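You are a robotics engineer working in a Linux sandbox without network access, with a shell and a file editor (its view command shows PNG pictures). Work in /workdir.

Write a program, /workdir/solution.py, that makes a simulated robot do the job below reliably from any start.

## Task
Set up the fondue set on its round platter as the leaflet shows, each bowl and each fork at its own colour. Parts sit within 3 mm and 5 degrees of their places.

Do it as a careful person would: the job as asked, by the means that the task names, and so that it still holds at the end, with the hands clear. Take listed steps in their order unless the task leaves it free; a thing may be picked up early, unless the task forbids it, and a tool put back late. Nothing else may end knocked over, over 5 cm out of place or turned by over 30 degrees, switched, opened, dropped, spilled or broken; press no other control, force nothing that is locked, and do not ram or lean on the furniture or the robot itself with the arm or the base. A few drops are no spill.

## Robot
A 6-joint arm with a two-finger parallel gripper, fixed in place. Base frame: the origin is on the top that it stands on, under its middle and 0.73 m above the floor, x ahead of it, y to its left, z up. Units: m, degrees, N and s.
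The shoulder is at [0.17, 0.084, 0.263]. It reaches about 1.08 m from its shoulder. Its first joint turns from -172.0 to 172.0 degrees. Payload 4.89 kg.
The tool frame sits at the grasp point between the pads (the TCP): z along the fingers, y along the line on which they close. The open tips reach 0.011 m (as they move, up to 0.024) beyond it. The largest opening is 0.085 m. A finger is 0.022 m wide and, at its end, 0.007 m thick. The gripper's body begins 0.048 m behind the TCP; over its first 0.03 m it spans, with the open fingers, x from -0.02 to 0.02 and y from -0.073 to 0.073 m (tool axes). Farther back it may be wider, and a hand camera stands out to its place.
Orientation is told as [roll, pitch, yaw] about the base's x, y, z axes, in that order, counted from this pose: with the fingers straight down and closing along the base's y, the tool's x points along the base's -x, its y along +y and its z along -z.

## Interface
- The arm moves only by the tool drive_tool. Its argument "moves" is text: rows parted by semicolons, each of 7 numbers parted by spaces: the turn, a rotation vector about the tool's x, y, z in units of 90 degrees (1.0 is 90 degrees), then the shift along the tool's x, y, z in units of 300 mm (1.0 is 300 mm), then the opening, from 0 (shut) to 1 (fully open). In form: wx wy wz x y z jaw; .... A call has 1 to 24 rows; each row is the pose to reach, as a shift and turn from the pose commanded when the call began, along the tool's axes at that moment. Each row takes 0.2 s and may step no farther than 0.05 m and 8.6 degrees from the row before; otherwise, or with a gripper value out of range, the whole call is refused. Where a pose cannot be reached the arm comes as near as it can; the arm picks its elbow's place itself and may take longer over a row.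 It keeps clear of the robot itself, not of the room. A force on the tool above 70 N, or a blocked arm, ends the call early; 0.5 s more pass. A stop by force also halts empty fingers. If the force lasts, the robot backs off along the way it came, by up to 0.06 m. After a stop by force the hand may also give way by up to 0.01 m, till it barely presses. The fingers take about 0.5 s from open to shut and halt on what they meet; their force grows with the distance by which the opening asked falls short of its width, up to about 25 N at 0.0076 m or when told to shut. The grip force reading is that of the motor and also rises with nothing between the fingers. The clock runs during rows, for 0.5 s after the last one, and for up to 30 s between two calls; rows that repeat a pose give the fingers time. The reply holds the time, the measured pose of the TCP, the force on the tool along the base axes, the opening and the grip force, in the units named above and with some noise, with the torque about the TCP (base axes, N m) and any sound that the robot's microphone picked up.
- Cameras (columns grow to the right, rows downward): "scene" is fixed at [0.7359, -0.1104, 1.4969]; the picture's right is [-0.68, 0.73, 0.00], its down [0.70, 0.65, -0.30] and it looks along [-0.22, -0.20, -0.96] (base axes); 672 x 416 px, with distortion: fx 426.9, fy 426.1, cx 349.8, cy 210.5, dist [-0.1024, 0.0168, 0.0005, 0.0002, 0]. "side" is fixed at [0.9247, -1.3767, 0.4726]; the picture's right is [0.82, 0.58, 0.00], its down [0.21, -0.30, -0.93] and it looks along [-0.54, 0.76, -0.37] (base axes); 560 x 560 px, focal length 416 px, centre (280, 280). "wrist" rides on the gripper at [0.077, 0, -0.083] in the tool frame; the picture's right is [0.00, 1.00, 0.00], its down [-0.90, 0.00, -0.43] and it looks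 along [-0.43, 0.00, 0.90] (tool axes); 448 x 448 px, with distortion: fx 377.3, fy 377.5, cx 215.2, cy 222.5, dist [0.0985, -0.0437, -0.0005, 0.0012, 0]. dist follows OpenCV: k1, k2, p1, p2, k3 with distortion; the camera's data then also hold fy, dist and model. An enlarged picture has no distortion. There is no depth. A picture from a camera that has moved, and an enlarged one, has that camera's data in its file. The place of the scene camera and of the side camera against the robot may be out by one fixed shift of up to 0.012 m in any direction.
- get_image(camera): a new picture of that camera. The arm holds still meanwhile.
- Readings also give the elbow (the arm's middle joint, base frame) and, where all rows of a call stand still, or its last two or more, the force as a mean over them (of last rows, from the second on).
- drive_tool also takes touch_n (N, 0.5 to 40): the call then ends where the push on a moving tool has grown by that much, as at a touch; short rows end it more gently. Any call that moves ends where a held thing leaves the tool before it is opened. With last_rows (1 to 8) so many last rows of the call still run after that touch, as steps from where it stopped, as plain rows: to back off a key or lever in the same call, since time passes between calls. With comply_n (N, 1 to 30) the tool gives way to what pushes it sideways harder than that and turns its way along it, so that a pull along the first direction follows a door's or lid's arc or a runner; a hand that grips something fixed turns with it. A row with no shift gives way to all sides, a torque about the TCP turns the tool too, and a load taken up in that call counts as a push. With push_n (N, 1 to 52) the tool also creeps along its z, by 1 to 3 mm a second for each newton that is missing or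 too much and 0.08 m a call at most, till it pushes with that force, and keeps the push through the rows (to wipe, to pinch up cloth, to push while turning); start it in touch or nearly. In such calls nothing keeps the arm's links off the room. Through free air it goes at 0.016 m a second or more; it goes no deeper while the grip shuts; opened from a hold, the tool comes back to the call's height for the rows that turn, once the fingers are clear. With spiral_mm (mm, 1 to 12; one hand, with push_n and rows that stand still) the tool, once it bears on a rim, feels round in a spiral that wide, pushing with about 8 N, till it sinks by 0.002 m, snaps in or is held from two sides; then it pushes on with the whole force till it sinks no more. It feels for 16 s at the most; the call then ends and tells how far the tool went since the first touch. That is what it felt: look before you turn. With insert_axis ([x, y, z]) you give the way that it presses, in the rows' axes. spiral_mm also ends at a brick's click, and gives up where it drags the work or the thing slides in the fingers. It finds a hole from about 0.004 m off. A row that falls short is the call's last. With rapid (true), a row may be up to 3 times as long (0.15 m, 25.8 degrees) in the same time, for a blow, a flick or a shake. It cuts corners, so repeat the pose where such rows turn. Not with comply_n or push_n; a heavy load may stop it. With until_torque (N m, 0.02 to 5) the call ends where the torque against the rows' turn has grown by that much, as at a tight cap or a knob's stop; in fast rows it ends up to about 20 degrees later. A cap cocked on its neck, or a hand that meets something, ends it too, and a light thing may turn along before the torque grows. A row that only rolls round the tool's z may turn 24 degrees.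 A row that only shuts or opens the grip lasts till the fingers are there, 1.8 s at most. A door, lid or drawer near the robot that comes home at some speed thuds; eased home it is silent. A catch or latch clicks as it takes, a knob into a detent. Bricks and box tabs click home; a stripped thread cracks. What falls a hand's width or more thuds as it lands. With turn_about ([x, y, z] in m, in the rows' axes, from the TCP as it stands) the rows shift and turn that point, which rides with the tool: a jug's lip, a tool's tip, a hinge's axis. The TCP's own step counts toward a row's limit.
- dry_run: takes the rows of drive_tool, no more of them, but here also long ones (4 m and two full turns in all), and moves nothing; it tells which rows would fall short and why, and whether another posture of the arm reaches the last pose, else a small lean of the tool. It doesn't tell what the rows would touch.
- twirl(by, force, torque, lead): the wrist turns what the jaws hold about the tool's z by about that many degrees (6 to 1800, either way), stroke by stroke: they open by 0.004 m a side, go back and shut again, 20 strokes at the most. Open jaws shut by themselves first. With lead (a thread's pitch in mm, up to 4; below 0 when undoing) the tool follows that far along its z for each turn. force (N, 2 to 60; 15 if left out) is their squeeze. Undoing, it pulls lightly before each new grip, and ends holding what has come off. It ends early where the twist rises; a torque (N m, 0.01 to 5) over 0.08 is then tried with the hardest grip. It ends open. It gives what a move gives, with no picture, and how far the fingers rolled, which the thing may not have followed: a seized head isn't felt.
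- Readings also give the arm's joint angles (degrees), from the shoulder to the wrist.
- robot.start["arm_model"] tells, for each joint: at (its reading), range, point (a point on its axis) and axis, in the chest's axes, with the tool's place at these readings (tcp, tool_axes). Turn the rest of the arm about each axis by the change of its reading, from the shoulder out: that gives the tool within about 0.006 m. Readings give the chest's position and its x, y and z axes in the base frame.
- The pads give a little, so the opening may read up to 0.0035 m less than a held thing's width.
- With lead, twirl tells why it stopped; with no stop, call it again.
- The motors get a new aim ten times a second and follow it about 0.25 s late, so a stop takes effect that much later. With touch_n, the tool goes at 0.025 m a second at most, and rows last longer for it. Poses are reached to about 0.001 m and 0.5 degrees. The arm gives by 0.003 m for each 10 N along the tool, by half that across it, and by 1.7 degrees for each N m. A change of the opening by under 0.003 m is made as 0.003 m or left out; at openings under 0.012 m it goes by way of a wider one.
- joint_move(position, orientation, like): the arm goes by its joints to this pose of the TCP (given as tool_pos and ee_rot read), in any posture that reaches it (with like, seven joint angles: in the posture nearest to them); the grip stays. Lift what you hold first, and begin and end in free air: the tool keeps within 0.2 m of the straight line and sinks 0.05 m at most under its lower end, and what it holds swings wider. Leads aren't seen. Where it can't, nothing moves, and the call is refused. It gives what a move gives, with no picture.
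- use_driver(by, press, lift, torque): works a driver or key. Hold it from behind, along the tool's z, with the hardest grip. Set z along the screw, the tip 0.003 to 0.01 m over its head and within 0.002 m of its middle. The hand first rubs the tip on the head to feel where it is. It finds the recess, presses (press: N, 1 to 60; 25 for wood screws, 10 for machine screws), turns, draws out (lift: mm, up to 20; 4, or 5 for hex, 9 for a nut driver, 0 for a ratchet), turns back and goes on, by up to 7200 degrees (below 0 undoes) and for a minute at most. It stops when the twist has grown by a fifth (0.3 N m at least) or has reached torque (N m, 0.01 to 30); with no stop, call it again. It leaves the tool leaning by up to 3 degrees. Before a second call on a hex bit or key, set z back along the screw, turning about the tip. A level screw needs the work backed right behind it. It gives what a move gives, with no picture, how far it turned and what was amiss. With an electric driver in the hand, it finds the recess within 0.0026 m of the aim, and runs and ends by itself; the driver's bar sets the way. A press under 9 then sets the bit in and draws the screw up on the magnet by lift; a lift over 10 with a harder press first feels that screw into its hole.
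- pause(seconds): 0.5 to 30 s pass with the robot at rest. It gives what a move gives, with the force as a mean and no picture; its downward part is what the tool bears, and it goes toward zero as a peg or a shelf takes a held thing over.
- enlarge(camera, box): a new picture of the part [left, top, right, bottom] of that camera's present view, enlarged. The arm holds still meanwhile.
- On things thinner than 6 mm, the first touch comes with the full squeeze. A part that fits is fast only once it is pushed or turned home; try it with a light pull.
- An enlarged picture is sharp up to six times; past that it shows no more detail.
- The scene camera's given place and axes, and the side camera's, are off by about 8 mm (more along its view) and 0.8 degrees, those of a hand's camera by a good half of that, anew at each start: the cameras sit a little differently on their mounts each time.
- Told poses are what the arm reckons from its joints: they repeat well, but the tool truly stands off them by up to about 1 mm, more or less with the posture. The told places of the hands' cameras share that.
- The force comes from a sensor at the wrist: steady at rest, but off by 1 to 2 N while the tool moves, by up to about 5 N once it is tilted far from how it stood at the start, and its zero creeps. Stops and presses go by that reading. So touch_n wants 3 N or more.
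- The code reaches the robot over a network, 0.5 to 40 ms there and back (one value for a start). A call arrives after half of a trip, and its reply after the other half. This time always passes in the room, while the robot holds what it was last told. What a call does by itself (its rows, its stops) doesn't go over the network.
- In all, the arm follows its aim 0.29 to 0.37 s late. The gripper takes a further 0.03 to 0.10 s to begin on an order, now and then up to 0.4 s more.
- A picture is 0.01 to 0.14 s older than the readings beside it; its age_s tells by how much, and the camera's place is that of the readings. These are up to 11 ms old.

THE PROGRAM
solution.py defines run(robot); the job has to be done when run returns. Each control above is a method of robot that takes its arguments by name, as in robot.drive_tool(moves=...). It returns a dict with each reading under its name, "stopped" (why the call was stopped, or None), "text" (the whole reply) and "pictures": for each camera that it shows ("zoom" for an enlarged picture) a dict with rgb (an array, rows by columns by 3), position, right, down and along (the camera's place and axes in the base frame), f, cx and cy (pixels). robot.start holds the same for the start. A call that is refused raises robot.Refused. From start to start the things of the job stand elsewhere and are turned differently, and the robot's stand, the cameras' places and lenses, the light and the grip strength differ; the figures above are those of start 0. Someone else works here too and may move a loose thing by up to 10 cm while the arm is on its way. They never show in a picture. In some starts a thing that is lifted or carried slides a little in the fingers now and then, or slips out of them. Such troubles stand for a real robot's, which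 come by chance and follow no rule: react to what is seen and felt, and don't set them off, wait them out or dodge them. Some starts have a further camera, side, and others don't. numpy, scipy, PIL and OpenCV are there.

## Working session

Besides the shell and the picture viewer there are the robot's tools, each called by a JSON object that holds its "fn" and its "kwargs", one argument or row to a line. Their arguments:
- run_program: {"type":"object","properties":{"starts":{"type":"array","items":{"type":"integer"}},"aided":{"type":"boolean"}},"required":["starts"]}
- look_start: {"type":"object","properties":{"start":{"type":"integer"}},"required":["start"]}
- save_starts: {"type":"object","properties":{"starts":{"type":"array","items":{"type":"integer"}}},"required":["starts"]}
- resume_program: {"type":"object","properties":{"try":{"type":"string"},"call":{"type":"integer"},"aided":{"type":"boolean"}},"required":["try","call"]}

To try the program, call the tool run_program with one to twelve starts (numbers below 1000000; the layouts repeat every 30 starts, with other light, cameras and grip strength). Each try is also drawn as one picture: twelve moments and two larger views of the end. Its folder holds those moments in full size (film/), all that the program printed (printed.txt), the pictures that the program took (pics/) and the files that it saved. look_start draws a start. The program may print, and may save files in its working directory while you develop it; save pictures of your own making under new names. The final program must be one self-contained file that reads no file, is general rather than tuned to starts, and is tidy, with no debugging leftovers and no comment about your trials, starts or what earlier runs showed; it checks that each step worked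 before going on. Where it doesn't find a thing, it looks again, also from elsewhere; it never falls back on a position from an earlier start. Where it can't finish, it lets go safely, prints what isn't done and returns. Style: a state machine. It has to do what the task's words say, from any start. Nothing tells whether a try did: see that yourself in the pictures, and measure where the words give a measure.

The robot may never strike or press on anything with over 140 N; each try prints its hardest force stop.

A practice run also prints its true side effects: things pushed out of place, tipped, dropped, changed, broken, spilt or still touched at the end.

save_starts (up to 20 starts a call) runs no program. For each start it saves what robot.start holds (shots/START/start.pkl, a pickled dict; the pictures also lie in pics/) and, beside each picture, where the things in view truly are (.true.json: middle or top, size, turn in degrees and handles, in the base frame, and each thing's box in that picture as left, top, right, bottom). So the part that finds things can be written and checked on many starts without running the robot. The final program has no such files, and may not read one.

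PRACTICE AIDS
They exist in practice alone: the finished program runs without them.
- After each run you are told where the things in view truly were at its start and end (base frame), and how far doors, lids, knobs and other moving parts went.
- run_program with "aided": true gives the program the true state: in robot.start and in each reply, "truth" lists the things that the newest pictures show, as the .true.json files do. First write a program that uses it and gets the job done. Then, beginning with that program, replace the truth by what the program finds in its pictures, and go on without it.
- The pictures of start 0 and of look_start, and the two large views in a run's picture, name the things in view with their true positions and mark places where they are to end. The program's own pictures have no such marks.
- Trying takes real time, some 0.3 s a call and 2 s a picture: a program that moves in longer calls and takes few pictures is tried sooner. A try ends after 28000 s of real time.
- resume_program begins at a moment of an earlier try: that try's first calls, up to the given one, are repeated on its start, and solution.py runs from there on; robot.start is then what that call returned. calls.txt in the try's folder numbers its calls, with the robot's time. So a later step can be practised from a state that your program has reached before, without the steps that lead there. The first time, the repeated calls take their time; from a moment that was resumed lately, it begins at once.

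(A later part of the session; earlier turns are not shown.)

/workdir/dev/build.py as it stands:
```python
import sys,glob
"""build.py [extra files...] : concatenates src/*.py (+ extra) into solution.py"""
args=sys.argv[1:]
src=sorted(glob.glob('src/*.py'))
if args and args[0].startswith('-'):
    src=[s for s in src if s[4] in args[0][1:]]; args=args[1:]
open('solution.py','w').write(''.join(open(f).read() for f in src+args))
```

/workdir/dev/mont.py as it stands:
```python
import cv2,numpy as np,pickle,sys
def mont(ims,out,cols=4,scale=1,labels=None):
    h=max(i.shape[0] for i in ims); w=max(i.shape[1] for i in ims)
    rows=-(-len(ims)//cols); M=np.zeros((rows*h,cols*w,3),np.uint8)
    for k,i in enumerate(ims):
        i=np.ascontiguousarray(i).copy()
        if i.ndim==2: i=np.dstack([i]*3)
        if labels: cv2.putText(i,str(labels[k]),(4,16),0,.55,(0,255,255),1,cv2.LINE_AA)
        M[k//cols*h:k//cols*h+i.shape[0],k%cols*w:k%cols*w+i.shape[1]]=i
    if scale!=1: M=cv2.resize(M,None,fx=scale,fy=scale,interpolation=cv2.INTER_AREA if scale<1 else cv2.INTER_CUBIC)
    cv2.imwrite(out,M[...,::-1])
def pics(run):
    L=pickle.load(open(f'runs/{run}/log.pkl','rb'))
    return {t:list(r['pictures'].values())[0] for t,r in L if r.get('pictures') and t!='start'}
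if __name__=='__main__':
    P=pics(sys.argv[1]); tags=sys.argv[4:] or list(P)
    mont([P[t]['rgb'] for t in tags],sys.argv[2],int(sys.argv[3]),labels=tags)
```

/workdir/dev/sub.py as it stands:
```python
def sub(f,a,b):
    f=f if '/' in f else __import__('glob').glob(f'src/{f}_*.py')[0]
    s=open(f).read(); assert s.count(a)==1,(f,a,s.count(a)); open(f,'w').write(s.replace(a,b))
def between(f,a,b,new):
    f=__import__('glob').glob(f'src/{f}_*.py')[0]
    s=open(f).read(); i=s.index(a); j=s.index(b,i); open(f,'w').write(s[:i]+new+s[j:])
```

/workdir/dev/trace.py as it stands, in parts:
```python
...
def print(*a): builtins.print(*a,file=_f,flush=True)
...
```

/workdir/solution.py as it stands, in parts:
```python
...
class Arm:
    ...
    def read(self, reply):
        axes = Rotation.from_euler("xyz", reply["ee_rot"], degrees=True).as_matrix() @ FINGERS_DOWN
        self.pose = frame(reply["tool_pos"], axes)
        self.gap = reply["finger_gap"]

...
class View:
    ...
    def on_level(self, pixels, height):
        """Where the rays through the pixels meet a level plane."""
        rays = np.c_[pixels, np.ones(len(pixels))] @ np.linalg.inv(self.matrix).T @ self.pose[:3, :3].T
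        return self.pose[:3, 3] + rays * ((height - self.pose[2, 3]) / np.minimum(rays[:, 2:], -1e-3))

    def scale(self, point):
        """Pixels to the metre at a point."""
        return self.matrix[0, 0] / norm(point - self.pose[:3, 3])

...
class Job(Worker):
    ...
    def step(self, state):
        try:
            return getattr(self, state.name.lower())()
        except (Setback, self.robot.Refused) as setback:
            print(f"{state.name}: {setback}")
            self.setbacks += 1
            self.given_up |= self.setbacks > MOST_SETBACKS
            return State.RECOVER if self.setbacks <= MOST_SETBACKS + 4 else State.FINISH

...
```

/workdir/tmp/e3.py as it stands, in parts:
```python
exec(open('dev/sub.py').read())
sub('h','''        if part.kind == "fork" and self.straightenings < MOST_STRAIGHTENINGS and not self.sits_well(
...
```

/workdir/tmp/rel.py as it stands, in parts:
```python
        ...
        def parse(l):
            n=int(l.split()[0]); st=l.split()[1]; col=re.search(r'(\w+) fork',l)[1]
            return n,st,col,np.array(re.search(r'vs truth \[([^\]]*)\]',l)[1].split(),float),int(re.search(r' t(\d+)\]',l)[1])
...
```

```bash
cd /workdir; python3 - <<'E'
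exec(open('dev/sub.py').read())
sub('h','''        except (Setback, self.robot.Refused) as setback:
            print(f"{state.name}: {setback}")''','''        except (Setback, self.robot.Refused, np.linalg.LinAlgError, cv2.error) as setback:
            print(f"{state.name}: {setback}")''')
E
python3 dev/build.py; grep -n "#" solution.py | grep -v "# -----" | cut -c1-150; awk 'length>120' solution.py | wc -l; grep -n "open(\|pickle\|truth\|import " solution.py; python3 - <<'E'
import ast,re
s=open('/workdir/solution.py').read(); t=ast.parse(s)
names=[n.name for n in ast.walk(t) if isinstance(n,(ast.FunctionDef,ast.ClassDef))]+[x.id for n in t.body if isinstance(n,ast.Assign) for tg in n.targets for x in ast.walk(tg) if isinstance(x,ast.Name)]
print([n for n in set(names) if len(re.findall(r'\b'+n+r'\b',s,re.I))<2])
E
sed -n '/def check(self)/,/def straighten/p;/def review/,/def survey/p' solution.py
```

```text
132:# Rough solids for keeping clear: cylinders given by both ends and the radius.
150:# Smallest turn about its axis that leaves a part looking the same (0: any turn does).
483:# Width between the pads, opening on the way in, and the lowest level the finger tips may reach.
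715:# Ranges of hue (degrees), saturation and brightness.
1424:# The shoulder swings through the place of the forks. Their rack has to be drawn at least so far ahead
1425:# for the arm to work at the platter, to reach out to the large parts, and to stretch out fully.
1428:# A fork set down in the middle of its tube falls aslant. Set flat against the wall, it stays upright.
0
6:import enum
7:import functools
8:import itertools
10:import cv2
11:import numpy as np
12:from scipy.optimize import linear_sum_assignment
13:from scipy.spatial.transform import Rotation
['on_level']
    def review(self, thing):
        """Asks for a second look, from elsewhere, at a part that was set and seems to have left its place."""
        is_amiss = thing.is_set and not (self.bears_a_part(thing) or self.sits_well(thing, 1))
        thing.objections = thing.objections + 1 if is_amiss else 0
        if thing.objections == 1:
            thing.in_doubt, thing.looks = True, 1

    def bears_a_part(self, thing):
        above = dict(burner="top", top="stand", stand="pot", pot="ring").get(thing.kind)
        return thing not in self.scene.parts or any(part.placed for part in self.scene.of_kind(above))

    def survey(self):
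    def check(self):
        """Looks at the part from where the hand is, and from two more places unless all is plainly well."""
        part, set_at = self.part, self.part.pose
        views = [] if part.kind in (*LARGE, "fork") else [self.picture()]
        if not self.is_plainly_well(views):
            part.pose = set_at
            views += self.look_from_two_sides(part, 0.3)
            if self.spot is None:
                self.confirm(self.scene.platter, views)
            self.confirm(part, views)
        if self.given_up:
            return State.RETURN_RACK
        if self.spot is not None:
            return State.CHOOSE
        if part.kind == "fork" and self.straightenings < MOST_STRAIGHTENINGS and not self.sits_well(part, 0):
            return State.STRAIGHTEN if self.errors(part)[0] < 0.02 else State.CHOOSE
        part.is_set, part.objections = self.sits_well(part, (part.tries - 1 - (part.kind == "fork")) / 3), 0
        if part.kind == "pot" and not part.placed and (self.errors(part) < [0.002, 0.003, 3, 8]).all():
            return State.TURN_POT
        return State.CHOOSE

    def straighten(self):
```

```bash
cd /workdir; python3 - <<'E'
exec(open('dev/sub.py').read())
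between('f','    def on_level(self','    def scale(self','')
E
python3 dev/build.py; python3 -c "import solution"; rm -rf tmp/src_039; cp -r src tmp/src_039; cp solution.py tmp/solution_039.py; wc -l solution.py
```

```text
1974 solution.py
```

{"fn": "run_program", "kwargs": {
  "starts": [170,171,172,173,174,175,176,177,178,179,180,181],
  "aided": false
}}

```text
start 170: the program ran to its end; ended at 1157 s after 710 calls; force stops 0; side effects: none; picture: runs/039_start170/film.png
truly, at the start (base frame, m): fondue platter middle [0.247, -0.478, 0.041], turned 93.0 degrees; spirit burner middle [0.487, -0.183, 0.015], turned -172.0 degrees; burner top middle [0.307, -0.264, 0.02], turned 90.0 degrees; iron pot stand middle [0.431, -0.721, 0.049], turned -98.0 degrees; fondue pot middle [0.186, -0.868, 0.05], turned 177.0 degrees; splash ring middle [0.438, -0.932, 0.02], turned -72.0 degrees; red sauce bowl middle [0.32, -0.115, 0.026], turned 95.0 degrees; red fondue fork middle [0.2, -0.17, 0.123], turned 90.0 degrees; yellow sauce bowl middle [0.395, -0.188, 0.026], turned 90.0 degrees; yellow fondue fork middle [0.2, -0.05, 0.123], turned 90.0 degrees; green sauce bowl middle [0.307, -0.036, 0.026], turned 90.0 degrees; green fondue fork middle [0.2, -0.25, 0.123], turned 90.0 degrees; blue sauce bowl middle [0.429, -0.017, 0.026], turned -32.0 degrees; blue fondue fork middle [0.2, -0.09, 0.123], turned 90.0 degrees; white sauce bowl middle [0.395, -0.112, 0.026], turned 90.0 degrees; white fondue fork middle [0.2, -0.13, 0.123], turned 90.0 degrees
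truly, at the end (base frame, m): fondue platter middle [0.247, -0.478, 0.041], turned 93.0 degrees; spirit burner middle [0.247, -0.478, 0.037], turned 163.0 degrees; burner top middle [0.247, -0.478, 0.057], turned 48.0 degrees; iron pot stand middle [0.247, -0.478, 0.066], turned -147.0 degrees; fondue pot middle [0.269, -0.436, 0.145], turned 63.0 degrees; splash ring middle [0.247, -0.478, 0.195], turned -147.0 degrees; red sauce bowl middle [0.139, -0.484, 0.04], turned 39.0 degrees; red fondue fork middle [0.137, -0.421, 0.137], turned 94.0 degrees; yellow sauce bowl middle [0.188, -0.388, 0.04], turned 33.0 degrees; yellow fondue fork middle [0.243, -0.352, 0.137], turned 82.0 degrees; green sauce bowl middle [0.295, -0.382, 0.04], turned 18.0 degrees; green fondue fork middle [0.355, -0.408, 0.137], turned 90.0 degrees; blue sauce bowl middle [0.354, -0.472, 0.04], turned -31.0 degrees; blue fondue fork middle [0.357, -0.534, 0.137], turned 93.0 degrees; white sauce bowl middle [0.307, -0.568, 0.04], turned 123.0 degrees; white fondue fork middle [0.257, -0.603, 0.137], turned 93.0 degrees
LIFT: stopped in row 5: the held thing left the tool; the commanded pose is now the measured one
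CARRY: stopped in row 5: the held thing left the tool; the commanded pose is now the measured one
STRAIGHTEN: there is no free way
The fondue set is set up.

start 171: the program ran to its end; ended at 935 s after 607 calls; force stops 0; side effects: none; picture: runs/039_start171/film.png
truly, at the start (base frame, m): fondue platter middle [0.294, -0.48, 0.041], turned 90.0 degrees; spirit burner middle [0.546, -0.256, 0.015], turned 71.0 degrees; burner top middle [0.355, -0.263, 0.02], turned 90.0 degrees; iron pot stand middle [0.476, -0.736, 0.05], turned -112.0 degrees; fondue pot middle [0.252, -0.806, 0.051], turned -89.0 degrees; splash ring middle [0.402, -0.929, 0.022], turned 89.0 degrees; red sauce bowl middle [0.41, -0.107, 0.026], turned -179.0 degrees; red fondue fork middle [0.247, -0.17, 0.123], turned 90.0 degrees; yellow sauce bowl middle [0.443, -0.187, 0.026], turned 90.0 degrees; yellow fondue fork middle [0.247, -0.05, 0.123], turned 90.0 degrees; green sauce bowl middle [0.355, -0.035, 0.026], turned 90.0 degrees; green fondue fork middle [0.247, -0.25, 0.123], turned 90.0 degrees; blue sauce bowl middle [0.443, -0.035, 0.026], turned 90.0 degrees; blue fondue fork middle [0.247, -0.09, 0.123], turned 90.0 degrees; white sauce bowl middle [0.544, -0.126, 0.018], turned 66.0 degrees; white fondue fork middle [0.247, -0.13, 0.123], turned 90.0 degrees
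truly, at the end (base frame, m): fondue platter middle [0.294, -0.48, 0.041], turned 90.0 degrees; spirit burner middle [0.295, -0.48, 0.037], turned 71.0 degrees; burner top middle [0.294, -0.481, 0.057], turned 90.0 degrees; iron pot stand middle [0.295, -0.48, 0.066], turned -149.0 degrees; fondue pot middle [0.318, -0.439, 0.145], turned 61.0 degrees; splash ring middle [0.295, -0.48, 0.195], turned 91.0 degrees; red sauce bowl middle [0.186, -0.481, 0.04], turned 137.0 degrees; red fondue fork middle [0.188, -0.418, 0.137], turned 91.0 degrees; yellow sauce bowl middle [0.24, -0.387, 0.04], turned 15.0 degrees; yellow fondue fork middle [0.296, -0.354, 0.137], turned 91.0 degrees; green sauce bowl middle [0.348, -0.386, 0.04], turned 90.0 degrees; green fondue fork middle [0.401, -0.416, 0.137], turned 89.0 degrees; blue sauce bowl middle [0.402, -0.48, 0.04], turned 120.0 degrees; blue fondue fork middle [0.404, -0.542, 0.137], turned 91.0 degrees; white sauce bowl middle [0.349, -0.574, 0.04], turned 34.0 degrees; white fondue fork middle [0.296, -0.606, 0.137], turned 91.0 degrees
APPROACH: the burner is not where it was seen
STRAIGHTEN: there is no free way
The fondue set is set up.

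start 172: the program ran to its end; ended at 1303 s after 772 calls; force stops 0; side effects: none; picture: runs/039_start172/film.png
truly, at the start (base frame, m): fondue platter middle [0.291, -0.472, 0.041], turned 89.0 degrees; spirit burner middle [0.445, -0.264, 0.023], turned 90.0 degrees; burner top middle [0.357, -0.264, 0.02], turned 90.0 degrees; iron pot stand middle [0.491, -0.732, 0.05], turned -6.0 degrees; fondue pot middle [0.171, -0.857, 0.051], turned -116.0 degrees; splash ring middle [0.458, -0.926, 0.022], turned 62.0 degrees; red sauce bowl middle [0.357, -0.112, 0.026], turned 90.0 degrees; red fondue fork middle [0.25, -0.17, 0.123], turned 90.0 degrees; yellow sauce bowl middle [0.445, -0.188, 0.026], turned 90.0 degrees; yellow fondue fork middle [0.25, -0.05, 0.123], turned 90.0 degrees; green sauce bowl middle [0.322, -0.027, 0.026], turned 40.0 degrees; green fondue fork middle [0.25, -0.25, 0.123], turned 90.0 degrees; blue sauce bowl middle [0.443, -0.018, 0.026], turned 167.0 degrees; blue fondue fork middle [0.25, -0.09, 0.123], turned 90.0 degrees; white sauce bowl middle [0.543, -0.172, 0.018], turned -52.0 degrees; white fondue fork middle [0.25, -0.13, 0.123], turned 90.0 degrees
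truly, at the end (base frame, m): fondue platter middle [0.291, -0.472, 0.041], turned 89.0 degrees; spirit burner middle [0.291, -0.471, 0.037], turned 119.0 degrees; burner top middle [0.291, -0.472, 0.057], turned 89.0 degrees; iron pot stand middle [0.29, -0.472, 0.066], turned -31.0 degrees; fondue pot middle [0.314, -0.431, 0.145], turned 59.0 degrees; splash ring middle [0.29, -0.472, 0.195], turned 89.0 degrees; red sauce bowl middle [0.183, -0.471, 0.04], turned -15.0 degrees; red fondue fork middle [0.184, -0.407, 0.137], turned 89.0 degrees; yellow sauce bowl middle [0.238, -0.377, 0.04], turned 15.0 degrees; yellow fondue fork middle [0.295, -0.346, 0.137], turned 88.0 degrees; green sauce bowl middle [0.347, -0.38, 0.04], turned 25.0 degrees; green fondue fork middle [0.398, -0.41, 0.137], turned 95.0 degrees; blue sauce bowl middle [0.398, -0.474, 0.04], turned 137.0 degrees; blue fondue fork middle [0.4, -0.536, 0.137], turned 89.0 degrees; white sauce bowl middle [0.343, -0.566, 0.04], turned -22.0 degrees; white fondue fork middle [0.291, -0.598, 0.137], turned 89.0 degrees
The fondue set is set up.

start 173: the program ran to its end; ended at 1018 s after 638 calls; force stops 0; side effects: none; picture: runs/039_start173/film.png
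truly, at the start (base frame, m): fondue platter middle [0.321, -0.468, 0.041], turned 89.0 degrees; spirit burner middle [0.469, -0.238, 0.023], turned 90.0 degrees; burner top middle [0.355, -0.263, 0.02], turned 90.0 degrees; iron pot stand middle [0.479, -0.738, 0.05], turned -94.0 degrees; fondue pot middle [0.278, -0.816, 0.051], turned 94.0 degrees; splash ring middle [0.443, -0.907, 0.022], turned 94.0 degrees; red sauce bowl middle [0.355, -0.111, 0.026], turned 90.0 degrees; red fondue fork middle [0.247, -0.17, 0.123], turned 90.0 degrees; yellow sauce bowl middle [0.431, -0.149, 0.026], turned 170.0 degrees; yellow fondue fork middle [0.247, -0.05, 0.123], turned 90.0 degrees; green sauce bowl middle [0.355, -0.035, 0.026], turned 90.0 degrees; green fondue fork middle [0.247, -0.25, 0.123], turned 90.0 degrees; blue sauce bowl middle [0.443, -0.035, 0.026], turned 90.0 degrees; blue fondue fork middle [0.247, -0.09, 0.123], turned 90.0 degrees; white sauce bowl middle [0.526, -0.123, 0.018], turned 121.0 degrees; white fondue fork middle [0.247, -0.13, 0.123], turned 90.0 degrees
truly, at the end (base frame, m): fondue platter middle [0.321, -0.468, 0.041], turned 89.0 degrees; spirit burner middle [0.321, -0.469, 0.037], turned 73.0 degrees; burner top middle [0.321, -0.468, 0.057], turned 89.0 degrees; iron pot stand middle [0.32, -0.468, 0.066], turned -151.0 degrees; fondue pot middle [0.345, -0.427, 0.145], turned 59.0 degrees; splash ring middle [0.321, -0.468, 0.195], turned 88.0 degrees; red sauce bowl middle [0.213, -0.466, 0.04], turned 14.0 degrees; red fondue fork middle [0.211, -0.403, 0.137], turned 88.0 degrees; yellow sauce bowl middle [0.268, -0.375, 0.04], turned 64.0 degrees; yellow fondue fork middle [0.326, -0.342, 0.137], turned 88.0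 degrees; green sauce bowl middle [0.377, -0.376, 0.04], turned 14.0 degrees; green fondue fork middle [0.433, -0.408, 0.137], turned 89.0 degrees; blue sauce bowl middle [0.429, -0.471, 0.04], turned 74.0 degrees; blue fondue fork middle [0.431, -0.533, 0.137], turned 87.0 degrees; white sauce bowl middle [0.373, -0.563, 0.04], turned 120.0 degrees; white fondue fork middle [0.32, -0.594, 0.137], turned 89.0 degrees
The fondue set is set up.

start 174: the program ran to its end; ended at 278 s after 123 calls; force stops 0; side effects: none; picture: runs/039_start174/film.png
truly, at the start (base frame, m): fondue platter middle [0.254, -0.473, 0.041], turned 89.0 degrees; spirit burner middle [0.407, -0.266, 0.023], turned 14.0 degrees; burner top middle [0.307, -0.264, 0.02], turned 90.0 degrees; iron pot stand middle [0.383, -0.759, 0.052], turned 89.0 degrees; fondue pot middle [0.122, -0.829, 0.05], turned 180.0 degrees; splash ring middle [0.379, -0.92, 0.022], turned 89.0 degrees; red sauce bowl middle [0.307, -0.112, 0.026], turned 90.0 degrees; red fondue fork middle [0.2, -0.17, 0.123], turned 90.0 degrees; yellow sauce bowl middle [0.395, -0.188, 0.026], turned 90.0 degrees; yellow fondue fork middle [0.2, -0.05, 0.123], turned 90.0 degrees; green sauce bowl middle [0.261, -0.021, 0.026], turned -31.0 degrees; green fondue fork middle [0.2, -0.25, 0.123], turned 90.0 degrees; blue sauce bowl middle [0.395, -0.036, 0.026], turned 90.0 degrees; blue fondue fork middle [0.2, -0.09, 0.123], turned 90.0 degrees; white sauce bowl middle [0.478, -0.139, 0.018], turned -15.0 degrees; white fondue fork middle [0.2, -0.13, 0.123], turned 90.0 degrees
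truly, at the end (base frame, m): fondue platter middle [0.254, -0.473, 0.041], turned 89.0 degrees; spirit burner middle [0.407, -0.266, 0.023], turned 14.0 degrees; burner top middle [0.307, -0.264, 0.02], turned 90.0 degrees; iron pot stand middle [0.383, -0.759, 0.052], turned 89.0 degrees; fondue pot middle [0.122, -0.829, 0.05], turned 180.0 degrees; splash ring middle [0.379, -0.92, 0.022], turned 89.0 degrees; red sauce bowl middle [0.307, -0.112, 0.026], turned 90.0 degrees; red fondue fork middle [0.2, -0.17, 0.123], turned 90.0 degrees; yellow sauce bowl middle [0.395, -0.188, 0.026], turned 90.0 degrees; yellow fondue fork middle [0.2, -0.05, 0.123], turned 90.0 degrees; green sauce bowl middle [0.261, -0.021, 0.026], turned -31.0 degrees; green fondue fork middle [0.2, -0.25, 0.123], turned 90.0 degrees; blue sauce bowl middle [0.395, -0.036, 0.026], turned 90.0 degrees; blue fondue fork middle [0.2, -0.09, 0.123], turned 90.0 degrees; white sauce bowl middle [0.478, -0.139, 0.018], turned -15.0 degrees; white fondue fork middle [0.2, -0.13, 0.123], turned 90.0 degrees
CHOOSE: there is no room to take hold of the burner or what is in its way
CHOOSE: there is no room to take hold of the burner or what is in its way
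CHOOSE: there is no room to take hold of the burner or what is in its way
CHOOSE: there is no room to take hold of the burner or what is in its way
CHOOSE: there is no room to take hold of the burner or what is in its way
CHOOSE: there is no room to take hold of the burner or what is in its way
CHOOSE: there is no room to take hold of the burner or what is in its way
Giving up: the burner could not be set in its place
Not done: the burner is not in its place; the top is not in its place; the red bowl is not in its place; the purple bowl is not in its place; the white bowl is not in its place; the blue bowl is not in its place; the yellow bowl is not in its place; the green bowl is not in its place; the stand is not in its place; the pot is not in its place; the ring is not in its place; the red fork is not in its place; the purple fork is not in its place; the white fork is not in its place; the blue fork is not in its place; the yellow fork is not in its place; the green fork is not in its place

start 175: the program ran to its end; ended at 858 s after 535 calls; force stops 0; side effects: none; picture: runs/039_start175/film.png
truly, at the start (base frame, m): fondue platter middle [0.299, -0.478, 0.041], turned 89.0 degrees; spirit burner middle [0.443, -0.263, 0.023], turned 90.0 degrees; burner top middle [0.355, -0.263, 0.02], turned 90.0 degrees; iron pot stand middle [0.431, -0.741, 0.052], turned 92.0 degrees; fondue pot middle [0.215, -0.874, 0.052], turned -3.0 degrees; splash ring middle [0.438, -0.901, 0.022], turned 92.0 degrees; red sauce bowl middle [0.355, -0.111, 0.026], turned 90.0 degrees; red fondue fork middle [0.247, -0.17, 0.123], turned 90.0 degrees; yellow sauce bowl middle [0.443, -0.187, 0.026], turned 90.0 degrees; yellow fondue fork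 middle [0.247, -0.05, 0.123], turned 90.0 degrees; green sauce bowl middle [0.348, -0.03, 0.026], turned -97.0 degrees; green fondue fork middle [0.247, -0.25, 0.123], turned 90.0 degrees; blue sauce bowl middle [0.467, -0.031, 0.026], turned 77.0 degrees; blue fondue fork middle [0.247, -0.09, 0.123], turned 90.0 degrees; white sauce bowl middle [0.443, -0.111, 0.026], turned 90.0 degrees; white fondue fork middle [0.247, -0.13, 0.123], turned 90.0 degrees
truly, at the end (base frame, m): fondue platter middle [0.299, -0.478, 0.041], turned 89.0 degrees; spirit burner middle [0.3, -0.477, 0.037], turned 119.0 degrees; burner top middle [0.3, -0.477, 0.057], turned 89.0 degrees; iron pot stand middle [0.299, -0.478, 0.066], turned 89.0 degrees; fondue pot middle [0.323, -0.436, 0.145], turned 60.0 degrees; splash ring middle [0.299, -0.478, 0.195], turned 89.0 degrees; red sauce bowl middle [0.192, -0.476, 0.04], turned 30.0 degrees; red fondue fork middle [0.188, -0.413, 0.137], turned 88.0 degrees; yellow sauce bowl middle [0.246, -0.384, 0.04], turned 14.0 degrees; yellow fondue fork middle [0.304, -0.352, 0.137], turned 89.0 degrees; green sauce bowl middle [0.354, -0.385, 0.04], turned -98.0 degrees; green fondue fork middle [0.412, -0.416, 0.137], turned 94.0 degrees; blue sauce bowl middle [0.407, -0.479, 0.04], turned 77.0 degrees; blue fondue fork middle [0.41, -0.542, 0.137], turned 89.0 degrees; white sauce bowl middle [0.351, -0.572, 0.04], turned 29.0 degrees; white fondue fork middle [0.3, -0.604, 0.137], turned 88.0 degrees
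The fondue set is set up.

start 176: the program ran to its end; ended at 897 s after 575 calls; force stops 0; side effects: none; picture: runs/039_start176/film.png
truly, at the start (base frame, m): fondue platter middle [0.292, -0.476, 0.041], turned 88.0 degrees; spirit burner middle [0.527, -0.136, 0.015], turned 59.0 degrees; burner top middle [0.534, -0.249, 0.012], turned -64.0 degrees; iron pot stand middle [0.424, -0.721, 0.052], turned 90.0 degrees; fondue pot middle [0.183, -0.86, 0.051], turned -167.0 degrees; splash ring middle [0.454, -0.906, 0.022], turned 71.0 degrees; red sauce bowl middle [0.355, -0.111, 0.026], turned 90.0 degrees; red fondue fork middle [0.247, -0.17, 0.123], turned 90.0 degrees; yellow sauce bowl middle [0.436, -0.233, 0.026], turned -65.0 degrees; yellow fondue fork middle [0.247, -0.05, 0.123], turned 90.0 degrees; green sauce bowl middle [0.355, -0.035, 0.026], turned 90.0 degrees; green fondue fork middle [0.247, -0.25, 0.123], turned 90.0 degrees; blue sauce bowl middle [0.52, -0.014, 0.018], turned -7.0 degrees; blue fondue fork middle [0.247, -0.09, 0.123], turned 90.0 degrees; white sauce bowl middle [0.443, -0.111, 0.026], turned 90.0 degrees; white fondue fork middle [0.247, -0.13, 0.123], turned 90.0 degrees
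truly, at the end (base frame, m): fondue platter middle [0.292, -0.476, 0.041], turned 88.0 degrees; spirit burner middle [0.292, -0.477, 0.037], turned 72.0 degrees; burner top middle [0.292, -0.476, 0.057], turned -47.0 degrees; iron pot stand middle [0.292, -0.477, 0.066], turned 88.0 degrees; fondue pot middle [0.318, -0.436, 0.145], turned 57.0 degrees; splash ring middle [0.292, -0.476, 0.195], turned 29.0 degrees; red sauce bowl middle [0.185, -0.472, 0.04], turned 28.0 degrees; red fondue fork middle [0.183, -0.409, 0.137], turned 90.0 degrees; yellow sauce bowl middle [0.242, -0.381, 0.04], turned -142.0 degrees; yellow fondue fork middle [0.299, -0.35, 0.137], turned 88.0 degrees; green sauce bowl middle [0.35, -0.385, 0.04], turned 13.0 degrees; green fondue fork middle [0.406, -0.418, 0.137], turned 87.0 degrees; blue sauce bowl middle [0.4, -0.481, 0.04], turned -38.0 degrees; blue fondue fork middle [0.4, -0.543, 0.137], turned 89.0 degrees; white sauce bowl middle [0.343, -0.571, 0.04], turned 132.0 degrees; white fondue fork middle [0.289, -0.602, 0.137], turned 88.0 degrees
The fondue set is set up.

start 177: the program ran to its end; ended at 982 s after 624 calls; force stops 0; side effects: none; picture: runs/039_start177/film.png
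truly, at the start (base frame, m): fondue platter middle [0.296, -0.435, 0.041], turned 90.0 degrees; spirit burner middle [0.443, -0.213, 0.023], turned 90.0 degrees; burner top middle [0.355, -0.213, 0.02], turned 90.0 degrees; iron pot stand middle [0.435, -0.709, 0.052], turned 85.0 degrees; fondue pot middle [0.202, -0.774, 0.052], turned -16.0 degrees; splash ring middle [0.442, -0.869, 0.022], turned 100.0 degrees; red sauce bowl middle [0.355, -0.061, 0.026], turned 90.0 degrees; red fondue fork middle [0.247, -0.12, 0.123], turned 90.0 degrees; yellow sauce bowl middle [0.546, -0.197, 0.018], turned 150.0 degrees; yellow fondue fork middle [0.247, 0.0, 0.123], turned 90.0 degrees; green sauce bowl middle [0.355, 0.015, 0.026], turned 90.0 degrees; green fondue fork middle [0.247, -0.2, 0.123], turned 90.0 degrees; blue sauce bowl middle [0.443, 0.015, 0.026], turned 90.0 degrees; blue fondue fork middle [0.247, -0.04, 0.123], turned 90.0 degrees; white sauce bowl middle [0.527, -0.052, 0.018], turned 37.0 degrees; white fondue fork middle [0.247, -0.08, 0.123], turned 90.0 degrees
truly, at the end (base frame, m): fondue platter middle [0.296, -0.436, 0.041], turned 90.0 degrees; spirit burner middle [0.296, -0.436, 0.037], turned 89.0 degrees; burner top middle [0.296, -0.435, 0.057], turned 90.0 degrees; iron pot stand middle [0.295, -0.436, 0.066], turned 90.0 degrees; fondue pot middle [0.32, -0.396, 0.145], turned 58.0 degrees; splash ring middle [0.295, -0.436, 0.195], turned 90.0 degrees; red sauce bowl middle [0.188, -0.436, 0.04], turned 46.0 degrees; red fondue fork middle [0.184, -0.372, 0.137], turned 90.0 degrees; yellow sauce bowl middle [0.242, -0.342, 0.04], turned -167.0 degrees; yellow fondue fork middle [0.297, -0.309, 0.137], turned 90.0 degrees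; green sauce bowl middle [0.351, -0.343, 0.04], turned 30.0 degrees; green fondue fork middle [0.407, -0.373, 0.137], turned 90.0 degrees; blue sauce bowl middle [0.403, -0.437, 0.04], turned 60.0 degrees; blue fondue fork middle [0.406, -0.499, 0.137], turned 89.0 degrees; white sauce bowl middle [0.349, -0.529, 0.04], turned 7.0 degrees; white fondue fork middle [0.297, -0.561, 0.137], turned 89.0 degrees
APPROACH: the yellow bowl is not where it was seen
The fondue set is set up.

start 178: the program ran to its end; ended at 835 s after 538 calls; force stops 0; side effects: none; picture: runs/039_start178/film.png
truly, at the start (base frame, m): fondue platter middle [0.294, -0.481, 0.041], turned 92.0 degrees; spirit burner middle [0.443, -0.263, 0.023], turned 90.0 degrees; burner top middle [0.355, -0.263, 0.02], turned 90.0 degrees; iron pot stand middle [0.422, -0.734, 0.052], turned 92.0 degrees; fondue pot middle [0.265, -0.8, 0.051], turned 92.0 degrees; splash ring middle [0.488, -0.911, 0.022], turned -177.0 degrees; red sauce bowl middle [0.355, -0.111, 0.026], turned 90.0 degrees; red fondue fork middle [0.247, -0.17, 0.123], turned 90.0 degrees; yellow sauce bowl middle [0.443, -0.187, 0.026], turned 90.0 degrees; yellow fondue fork middle [0.247, -0.05, 0.123], turned 90.0 degrees; green sauce bowl middle [0.329, -0.021, 0.026], turned -63.0 degrees; green fondue fork middle [0.247, -0.25, 0.123], turned 90.0 degrees; blue sauce bowl middle [0.44, -0.009, 0.026], turned -177.0 degrees; blue fondue fork middle [0.247, -0.09, 0.123], turned 90.0 degrees; white sauce bowl middle [0.509, -0.091, 0.018], turned 86.0 degrees; white fondue fork middle [0.247, -0.13, 0.123], turned 90.0 degrees
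truly, at the end (base frame, m): fondue platter middle [0.294, -0.481, 0.041], turned 92.0 degrees; spirit burner middle [0.294, -0.482, 0.037], turned 108.0 degrees; burner top middle [0.294, -0.481, 0.057], turned 92.0 degrees; iron pot stand middle [0.294, -0.482, 0.066], turned 92.0 degrees; fondue pot middle [0.316, -0.439, 0.145], turned 62.0 degrees; splash ring middle [0.294, -0.482, 0.195], turned -88.0 degrees; red sauce bowl middle [0.187, -0.486, 0.04], turned 33.0 degrees; red fondue fork middle [0.184, -0.423, 0.137], turned 92.0 degrees; yellow sauce bowl middle [0.235, -0.39, 0.04], turned 19.0 degrees; yellow fondue fork middle [0.291, -0.355, 0.137], turned 92.0 degrees; green sauce bowl middle [0.343, -0.386, 0.04], turned -90.0 degrees; green fondue fork middle [0.403, -0.413, 0.137], turned 92.0 degrees; blue sauce bowl middle [0.401, -0.477, 0.04], turned 140.0 degrees; blue fondue fork middle [0.408, -0.539, 0.137], turned 92.0 degrees; white sauce bowl middle [0.351, -0.572, 0.04], turned 118.0 degrees; white fondue fork middle [0.298, -0.607, 0.137], turned 93.0 degrees
The fondue set is set up.

start 179: the program ran to its end; ended at 886 s after 575 calls; force stops 0; side effects: none; picture: runs/039_start179/film.png
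truly, at the start (base frame, m): fondue platter middle [0.288, -0.479, 0.041], turned 90.0 degrees; spirit burner middle [0.443, -0.263, 0.023], turned 90.0 degrees; burner top middle [0.355, -0.263, 0.02], turned 90.0 degrees; iron pot stand middle [0.45, -0.726, 0.052], turned 165.0 degrees; fondue pot middle [0.225, -0.862, 0.051], turned 84.0 degrees; splash ring middle [0.439, -0.933, 0.022], turned -21.0 degrees; red sauce bowl middle [0.355, -0.111, 0.026], turned 90.0 degrees; red fondue fork middle [0.247, -0.17, 0.123], turned 90.0 degrees; yellow sauce bowl middle [0.443, -0.187, 0.026], turned 90.0 degrees; yellow fondue fork middle [0.247, -0.05, 0.123], turned 90.0 degrees; green sauce bowl middle [0.366, -0.018, 0.026], turned 179.0 degrees; green fondue fork middle [0.247, -0.25, 0.123], turned 90.0 degrees; blue sauce bowl middle [0.513, -0.015, 0.018], turned 172.0 degrees; blue fondue fork middle [0.247, -0.09, 0.123], turned 90.0 degrees; white sauce bowl middle [0.533, -0.13, 0.018], turned 105.0 degrees; white fondue fork middle [0.247, -0.13, 0.123], turned 90.0 degrees
truly, at the end (base frame, m): fondue platter middle [0.288, -0.479, 0.041], turned 90.0 degrees; spirit burner middle [0.287, -0.48, 0.037], turned 105.0 degrees; burner top middle [0.288, -0.48, 0.057], turned 90.0 degrees; iron pot stand middle [0.287, -0.479, 0.066], turned -150.0 degrees; fondue pot middle [0.311, -0.438, 0.145], turned 60.0 degrees; splash ring middle [0.288, -0.479, 0.195], turned -30.0 degrees; red sauce bowl middle [0.18, -0.48, 0.04], turned 30.0 degrees; red fondue fork middle [0.181, -0.416, 0.137], turned 90.0 degrees; yellow sauce bowl middle [0.234, -0.387, 0.04], turned 15.0 degrees; yellow fondue fork middle [0.29, -0.353, 0.137], turned 92.0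 degrees; green sauce bowl middle [0.342, -0.386, 0.04], turned 164.0 degrees; green fondue fork middle [0.399, -0.416, 0.137], turned 90.0 degrees; blue sauce bowl middle [0.396, -0.48, 0.04], turned 171.0 degrees; blue fondue fork middle [0.399, -0.542, 0.137], turned 91.0 degrees; white sauce bowl middle [0.343, -0.573, 0.04], turned 165.0 degrees; white fondue fork middle [0.29, -0.605, 0.137], turned 91.0 degrees
The fondue set is set up.

start 180: the program ran to its end; ended at 1053 s after 650 calls; force stops 0; side effects: none; picture: runs/039_start180/film.png
truly, at the start (base frame, m): fondue platter middle [0.288, -0.479, 0.041], turned 90.0 degrees; spirit burner middle [0.443, -0.263, 0.023], turned 90.0 degrees; burner top middle [0.355, -0.263, 0.02], turned 90.0 degrees; iron pot stand middle [0.417, -0.749, 0.052], turned 99.0 degrees; fondue pot middle [0.181, -0.881, 0.049], turned -97.0 degrees; splash ring middle [0.468, -0.934, 0.022], turned -90.0 degrees; red sauce bowl middle [0.355, -0.111, 0.026], turned 90.0 degrees; red fondue fork middle [0.247, -0.17, 0.123], turned 90.0 degrees; yellow sauce bowl middle [0.518, -0.206, 0.018], turned -88.0 degrees; yellow fondue fork middle [0.247, -0.05, 0.123], turned 90.0 degrees; green sauce bowl middle [0.355, -0.035, 0.026], turned 90.0 degrees; green fondue fork middle [0.247, -0.25, 0.123], turned 90.0 degrees; blue sauce bowl middle [0.518, -0.02, 0.018], turned -174.0 degrees; blue fondue fork middle [0.247, -0.09, 0.123], turned 90.0 degrees; white sauce bowl middle [0.443, -0.111, 0.026], turned 90.0 degrees; white fondue fork middle [0.247, -0.13, 0.123], turned 90.0 degrees
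truly, at the end (base frame, m): fondue platter middle [0.288, -0.479, 0.041], turned 90.0 degrees; spirit burner middle [0.288, -0.48, 0.037], turned 89.0 degrees; burner top middle [0.288, -0.48, 0.057], turned 90.0 degrees; iron pot stand middle [0.288, -0.48, 0.066], turned 90.0 degrees; fondue pot middle [0.311, -0.438, 0.145], turned 61.0 degrees; splash ring middle [0.288, -0.48, 0.195], turned -149.0 degrees; red sauce bowl middle [0.18, -0.48, 0.04], turned 30.0 degrees; red fondue fork middle [0.182, -0.416, 0.137], turned 95.0 degrees; yellow sauce bowl middle [0.234, -0.385, 0.04], turned -119.0 degrees; yellow fondue fork middle [0.291, -0.353, 0.137], turned 83.0 degrees; green sauce bowl middle [0.342, -0.387, 0.04], turned 14.0 degrees; green fondue fork middle [0.399, -0.416, 0.137], turned 90.0 degrees; blue sauce bowl middle [0.396, -0.479, 0.04], turned -175.0 degrees; blue fondue fork middle [0.395, -0.542, 0.137], turned 94.0 degrees; white sauce bowl middle [0.342, -0.573, 0.04], turned 120.0 degrees; white fondue fork middle [0.29, -0.605, 0.137], turned 90.0 degrees
GRASP: the blue bowl is not where it was seen
LIFT: stopped in row 5: the held thing left the tool; the commanded pose is now the measured one
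The fondue set is set up.

start 181: the program ran to its end; ended at 1152 s after 712 calls; force stops 0; side effects: none; picture: runs/039_start181/film.png
truly, at the start (base frame, m): fondue platter middle [0.266, -0.47, 0.041], turned 90.0 degrees; spirit burner middle [0.385, -0.264, 0.023], turned 89.0 degrees; burner top middle [0.298, -0.263, 0.02], turned 89.0 degrees; iron pot stand middle [0.457, -0.727, 0.049], turned -102.0 degrees; fondue pot middle [0.111, -0.835, 0.05], turned 166.0 degrees; splash ring middle [0.369, -0.926, 0.022], turned 71.0 degrees; red sauce bowl middle [0.3, -0.111, 0.026], turned 89.0 degrees; red fondue fork middle [0.192, -0.167, 0.123], turned 89.0 degrees; yellow sauce bowl middle [0.387, -0.188, 0.026], turned 89.0 degrees; yellow fondue fork middle [0.194, -0.047, 0.123], turned 89.0 degrees; green sauce bowl middle [0.267, -0.017, 0.026], turned -152.0 degrees; green fondue fork middle [0.19, -0.247, 0.123], turned 89.0 degrees; blue sauce bowl middle [0.417, -0.02, 0.026], turned -137.0 degrees; blue fondue fork middle [0.193, -0.087, 0.123], turned 89.0 degrees; white sauce bowl middle [0.388, -0.112, 0.026], turned 89.0 degrees; white fondue fork middle [0.192, -0.127, 0.123], turned 89.0 degrees
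truly, at the end (base frame, m): fondue platter middle [0.267, -0.47, 0.041], turned 90.0 degrees; spirit burner middle [0.267, -0.47, 0.037], turned 86.0 degrees; burner top middle [0.267, -0.47, 0.057], turned 90.0 degrees; iron pot stand middle [0.267, -0.47, 0.066], turned -150.0 degrees; fondue pot middle [0.29, -0.428, 0.145], turned 61.0 degrees; splash ring middle [0.267, -0.469, 0.195], turned 91.0 degrees; red sauce bowl middle [0.16, -0.47, 0.04], turned 30.0 degrees; red fondue fork middle [0.159, -0.407, 0.137], turned 90.0 degrees; yellow sauce bowl middle [0.212, -0.377, 0.04], turned 15.0 degrees; yellow fondue fork middle [0.268, -0.344, 0.137], turned 91.0 degrees; green sauce bowl middle [0.319, -0.376, 0.04], turned 163.0 degrees; green fondue fork middle [0.378, -0.406, 0.137], turned 89.0 degrees; blue sauce bowl middle [0.375, -0.47, 0.04], turned -137.0 degrees; blue fondue fork middle [0.379, -0.532, 0.137], turned 90.0 degrees; white sauce bowl middle [0.322, -0.563, 0.04], turned 149.0 degrees; white fondue fork middle [0.27, -0.596, 0.137], turned 90.0 degrees
LIFT: stopped in row 5: the held thing left the tool; the commanded pose is now the measured one
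The fondue set is set up.
```

```bash
cd /workdir; python3 dev/build.py dev/trace.py; cat dev/data.py
```

```text
import pickle,glob,sys,time
sys.path.insert(0,'dev')
for f in sorted(glob.glob('src/[a-g]_*.py')): exec(compile(open(f).read(),f,'exec'))
from mont import mont
np.set_printoptions(suppress=True,precision=2,linewidth=160)
NAMES={'burner':'spirit burner','top':'burner top','stand':'iron pot stand','pot':'fondue pot','ring':'splash ring','platter':'fondue platter'}
TH=dict(burner=.03,top=.023,bowl=.036,stand=.088,pot=.085,ring=.028,fork=.23,platter=.082)
RUNS=['014_start16']+[f'016_start{s}' for s in (31,32,35,38,39,44)]
def load(run): return [(t,r) for t,r in pickle.load(open(f'runs/{run}/log.pkl','rb')) if 'wrist' in r['pictures'] or ('zoom' in r['pictures'] and r['pictures']['zoom']['rgb'].shape[0]==448)]
def mkview(r,cam):
    p=list(r['pictures'].values())[0]
    if cam.mount is None: cam.mount=inverse(r['tool'])@told_pose(p)
    return View(p,r['gap'],cam)
def truth(r,name):
    kind=name.split()[-1]; n=NAMES.get(kind) or name.replace(' bowl',' sauce bowl').replace(' fork',' fondue fork')
    for q in r['truth']:
        if q['name']==n: return spun(q['yaw'],q['centre'])@frame([-.048*(kind=="pot"),0,-TH[kind]/2]),q['tilt']
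    return None,None
def draw(v,items,k=2,box=None):
    im=cv2.resize(v.rgb,None,fx=k,fy=k,interpolation=cv2.INTER_CUBIC)
    for shape,pose,*o in items:
        for u in (v.edges(shape,pose,*o)[1]+.5)*k-.5: cv2.circle(im,tuple(int(round(a*16)) for a in u),16,(0,255,255),-1,cv2.LINE_AA,4)
    return im
def loadcam(run):
    c=Camera(None); c.error=pickle.load(open('tmp/cams.pkl','rb'))[run]; return c
def scene_at(run,call,state=None):
    c=[s for s in pickle.load(open(f'runs/{run}/states.pkl','rb')) if s[0]<=call and state in(None,s[1])][-1]; d=pickle.loads(c[2])
    S=Scene(); S.leaflet=d['leaflet']; cam=Camera(None); cam.__dict__.update(d['camera'])
    for t,q in zip(S.things,d['things']): t.__dict__.update(q)
    return S,cam,{t.name:t for t in S.things},d
_L={}
def pics(run,a,b=None):
    if run not in _L: _L.clear(); _L[run]=pickle.load(open(f'runs/{run}/log.pkl','rb'))
    return [(t,r) for t,r in _L[run] if a<=int(t.split('_')[0])<=(b or a)]
def views(run,cam,a,b=None): return [mkview(r,cam) for t,r in pics(run,a,b)]
```

{"fn": "run_program", "kwargs": {
  "starts": [174],
  "aided": true
}}

```text
start 174: the program ran to its end; ended at 276 s after 123 calls; force stops 0; side effects: none; picture: runs/040_start174/film.png
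truly, at the start (base frame, m): fondue platter middle [0.254, -0.473, 0.041], turned 89.0 degrees; spirit burner middle [0.407, -0.266, 0.023], turned 14.0 degrees; burner top middle [0.307, -0.264, 0.02], turned 90.0 degrees; iron pot stand middle [0.383, -0.759, 0.052], turned 89.0 degrees; fondue pot middle [0.122, -0.829, 0.05], turned 180.0 degrees; splash ring middle [0.379, -0.92, 0.022], turned 89.0 degrees; red sauce bowl middle [0.307, -0.112, 0.026], turned 90.0 degrees; red fondue fork middle [0.2, -0.17, 0.123], turned 90.0 degrees; yellow sauce bowl middle [0.395, -0.188, 0.026], turned 90.0 degrees; yellow fondue fork middle [0.2, -0.05, 0.123], turned 90.0 degrees; green sauce bowl middle [0.261, -0.021, 0.026], turned -31.0 degrees; green fondue fork middle [0.2, -0.25, 0.123], turned 90.0 degrees; blue sauce bowl middle [0.395, -0.036, 0.026], turned 90.0 degrees; blue fondue fork middle [0.2, -0.09, 0.123], turned 90.0 degrees; white sauce bowl middle [0.478, -0.139, 0.018], turned -15.0 degrees; white fondue fork middle [0.2, -0.13, 0.123], turned 90.0 degrees
truly, at the end (base frame, m): fondue platter middle [0.254, -0.473, 0.041], turned 89.0 degrees; spirit burner middle [0.407, -0.266, 0.023], turned 14.0 degrees; burner top middle [0.307, -0.264, 0.02], turned 90.0 degrees; iron pot stand middle [0.383, -0.759, 0.052], turned 89.0 degrees; fondue pot middle [0.122, -0.829, 0.05], turned 180.0 degrees; splash ring middle [0.379, -0.92, 0.022], turned 89.0 degrees; red sauce bowl middle [0.307, -0.112, 0.026], turned 90.0 degrees; red fondue fork middle [0.2, -0.17, 0.123], turned 90.0 degrees; yellow sauce bowl middle [0.395, -0.188, 0.026], turned 90.0 degrees; yellow fondue fork middle [0.2, -0.05, 0.123], turned 90.0 degrees; green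 sauce bowl middle [0.261, -0.021, 0.026], turned -31.0 degrees; green fondue fork middle [0.2, -0.25, 0.123], turned 90.0 degrees; blue sauce bowl middle [0.395, -0.036, 0.026], turned 90.0 degrees; blue fondue fork middle [0.2, -0.09, 0.123], turned 90.0 degrees; white sauce bowl middle [0.478, -0.139, 0.018], turned -15.0 degrees; white fondue fork middle [0.2, -0.13, 0.123], turned 90.0 degrees
undone: ['burner', 'top', 'red bowl', 'purple bowl', 'white bowl', 'blue bowl', 'yellow bowl', 'green bowl', 'stand', 'pot', 'ring', 'red fork', 'purple fork', 'white fork', 'blue fork', 'yellow fork', 'green fork'] setbacks 40 calls 123 t 276.3
```

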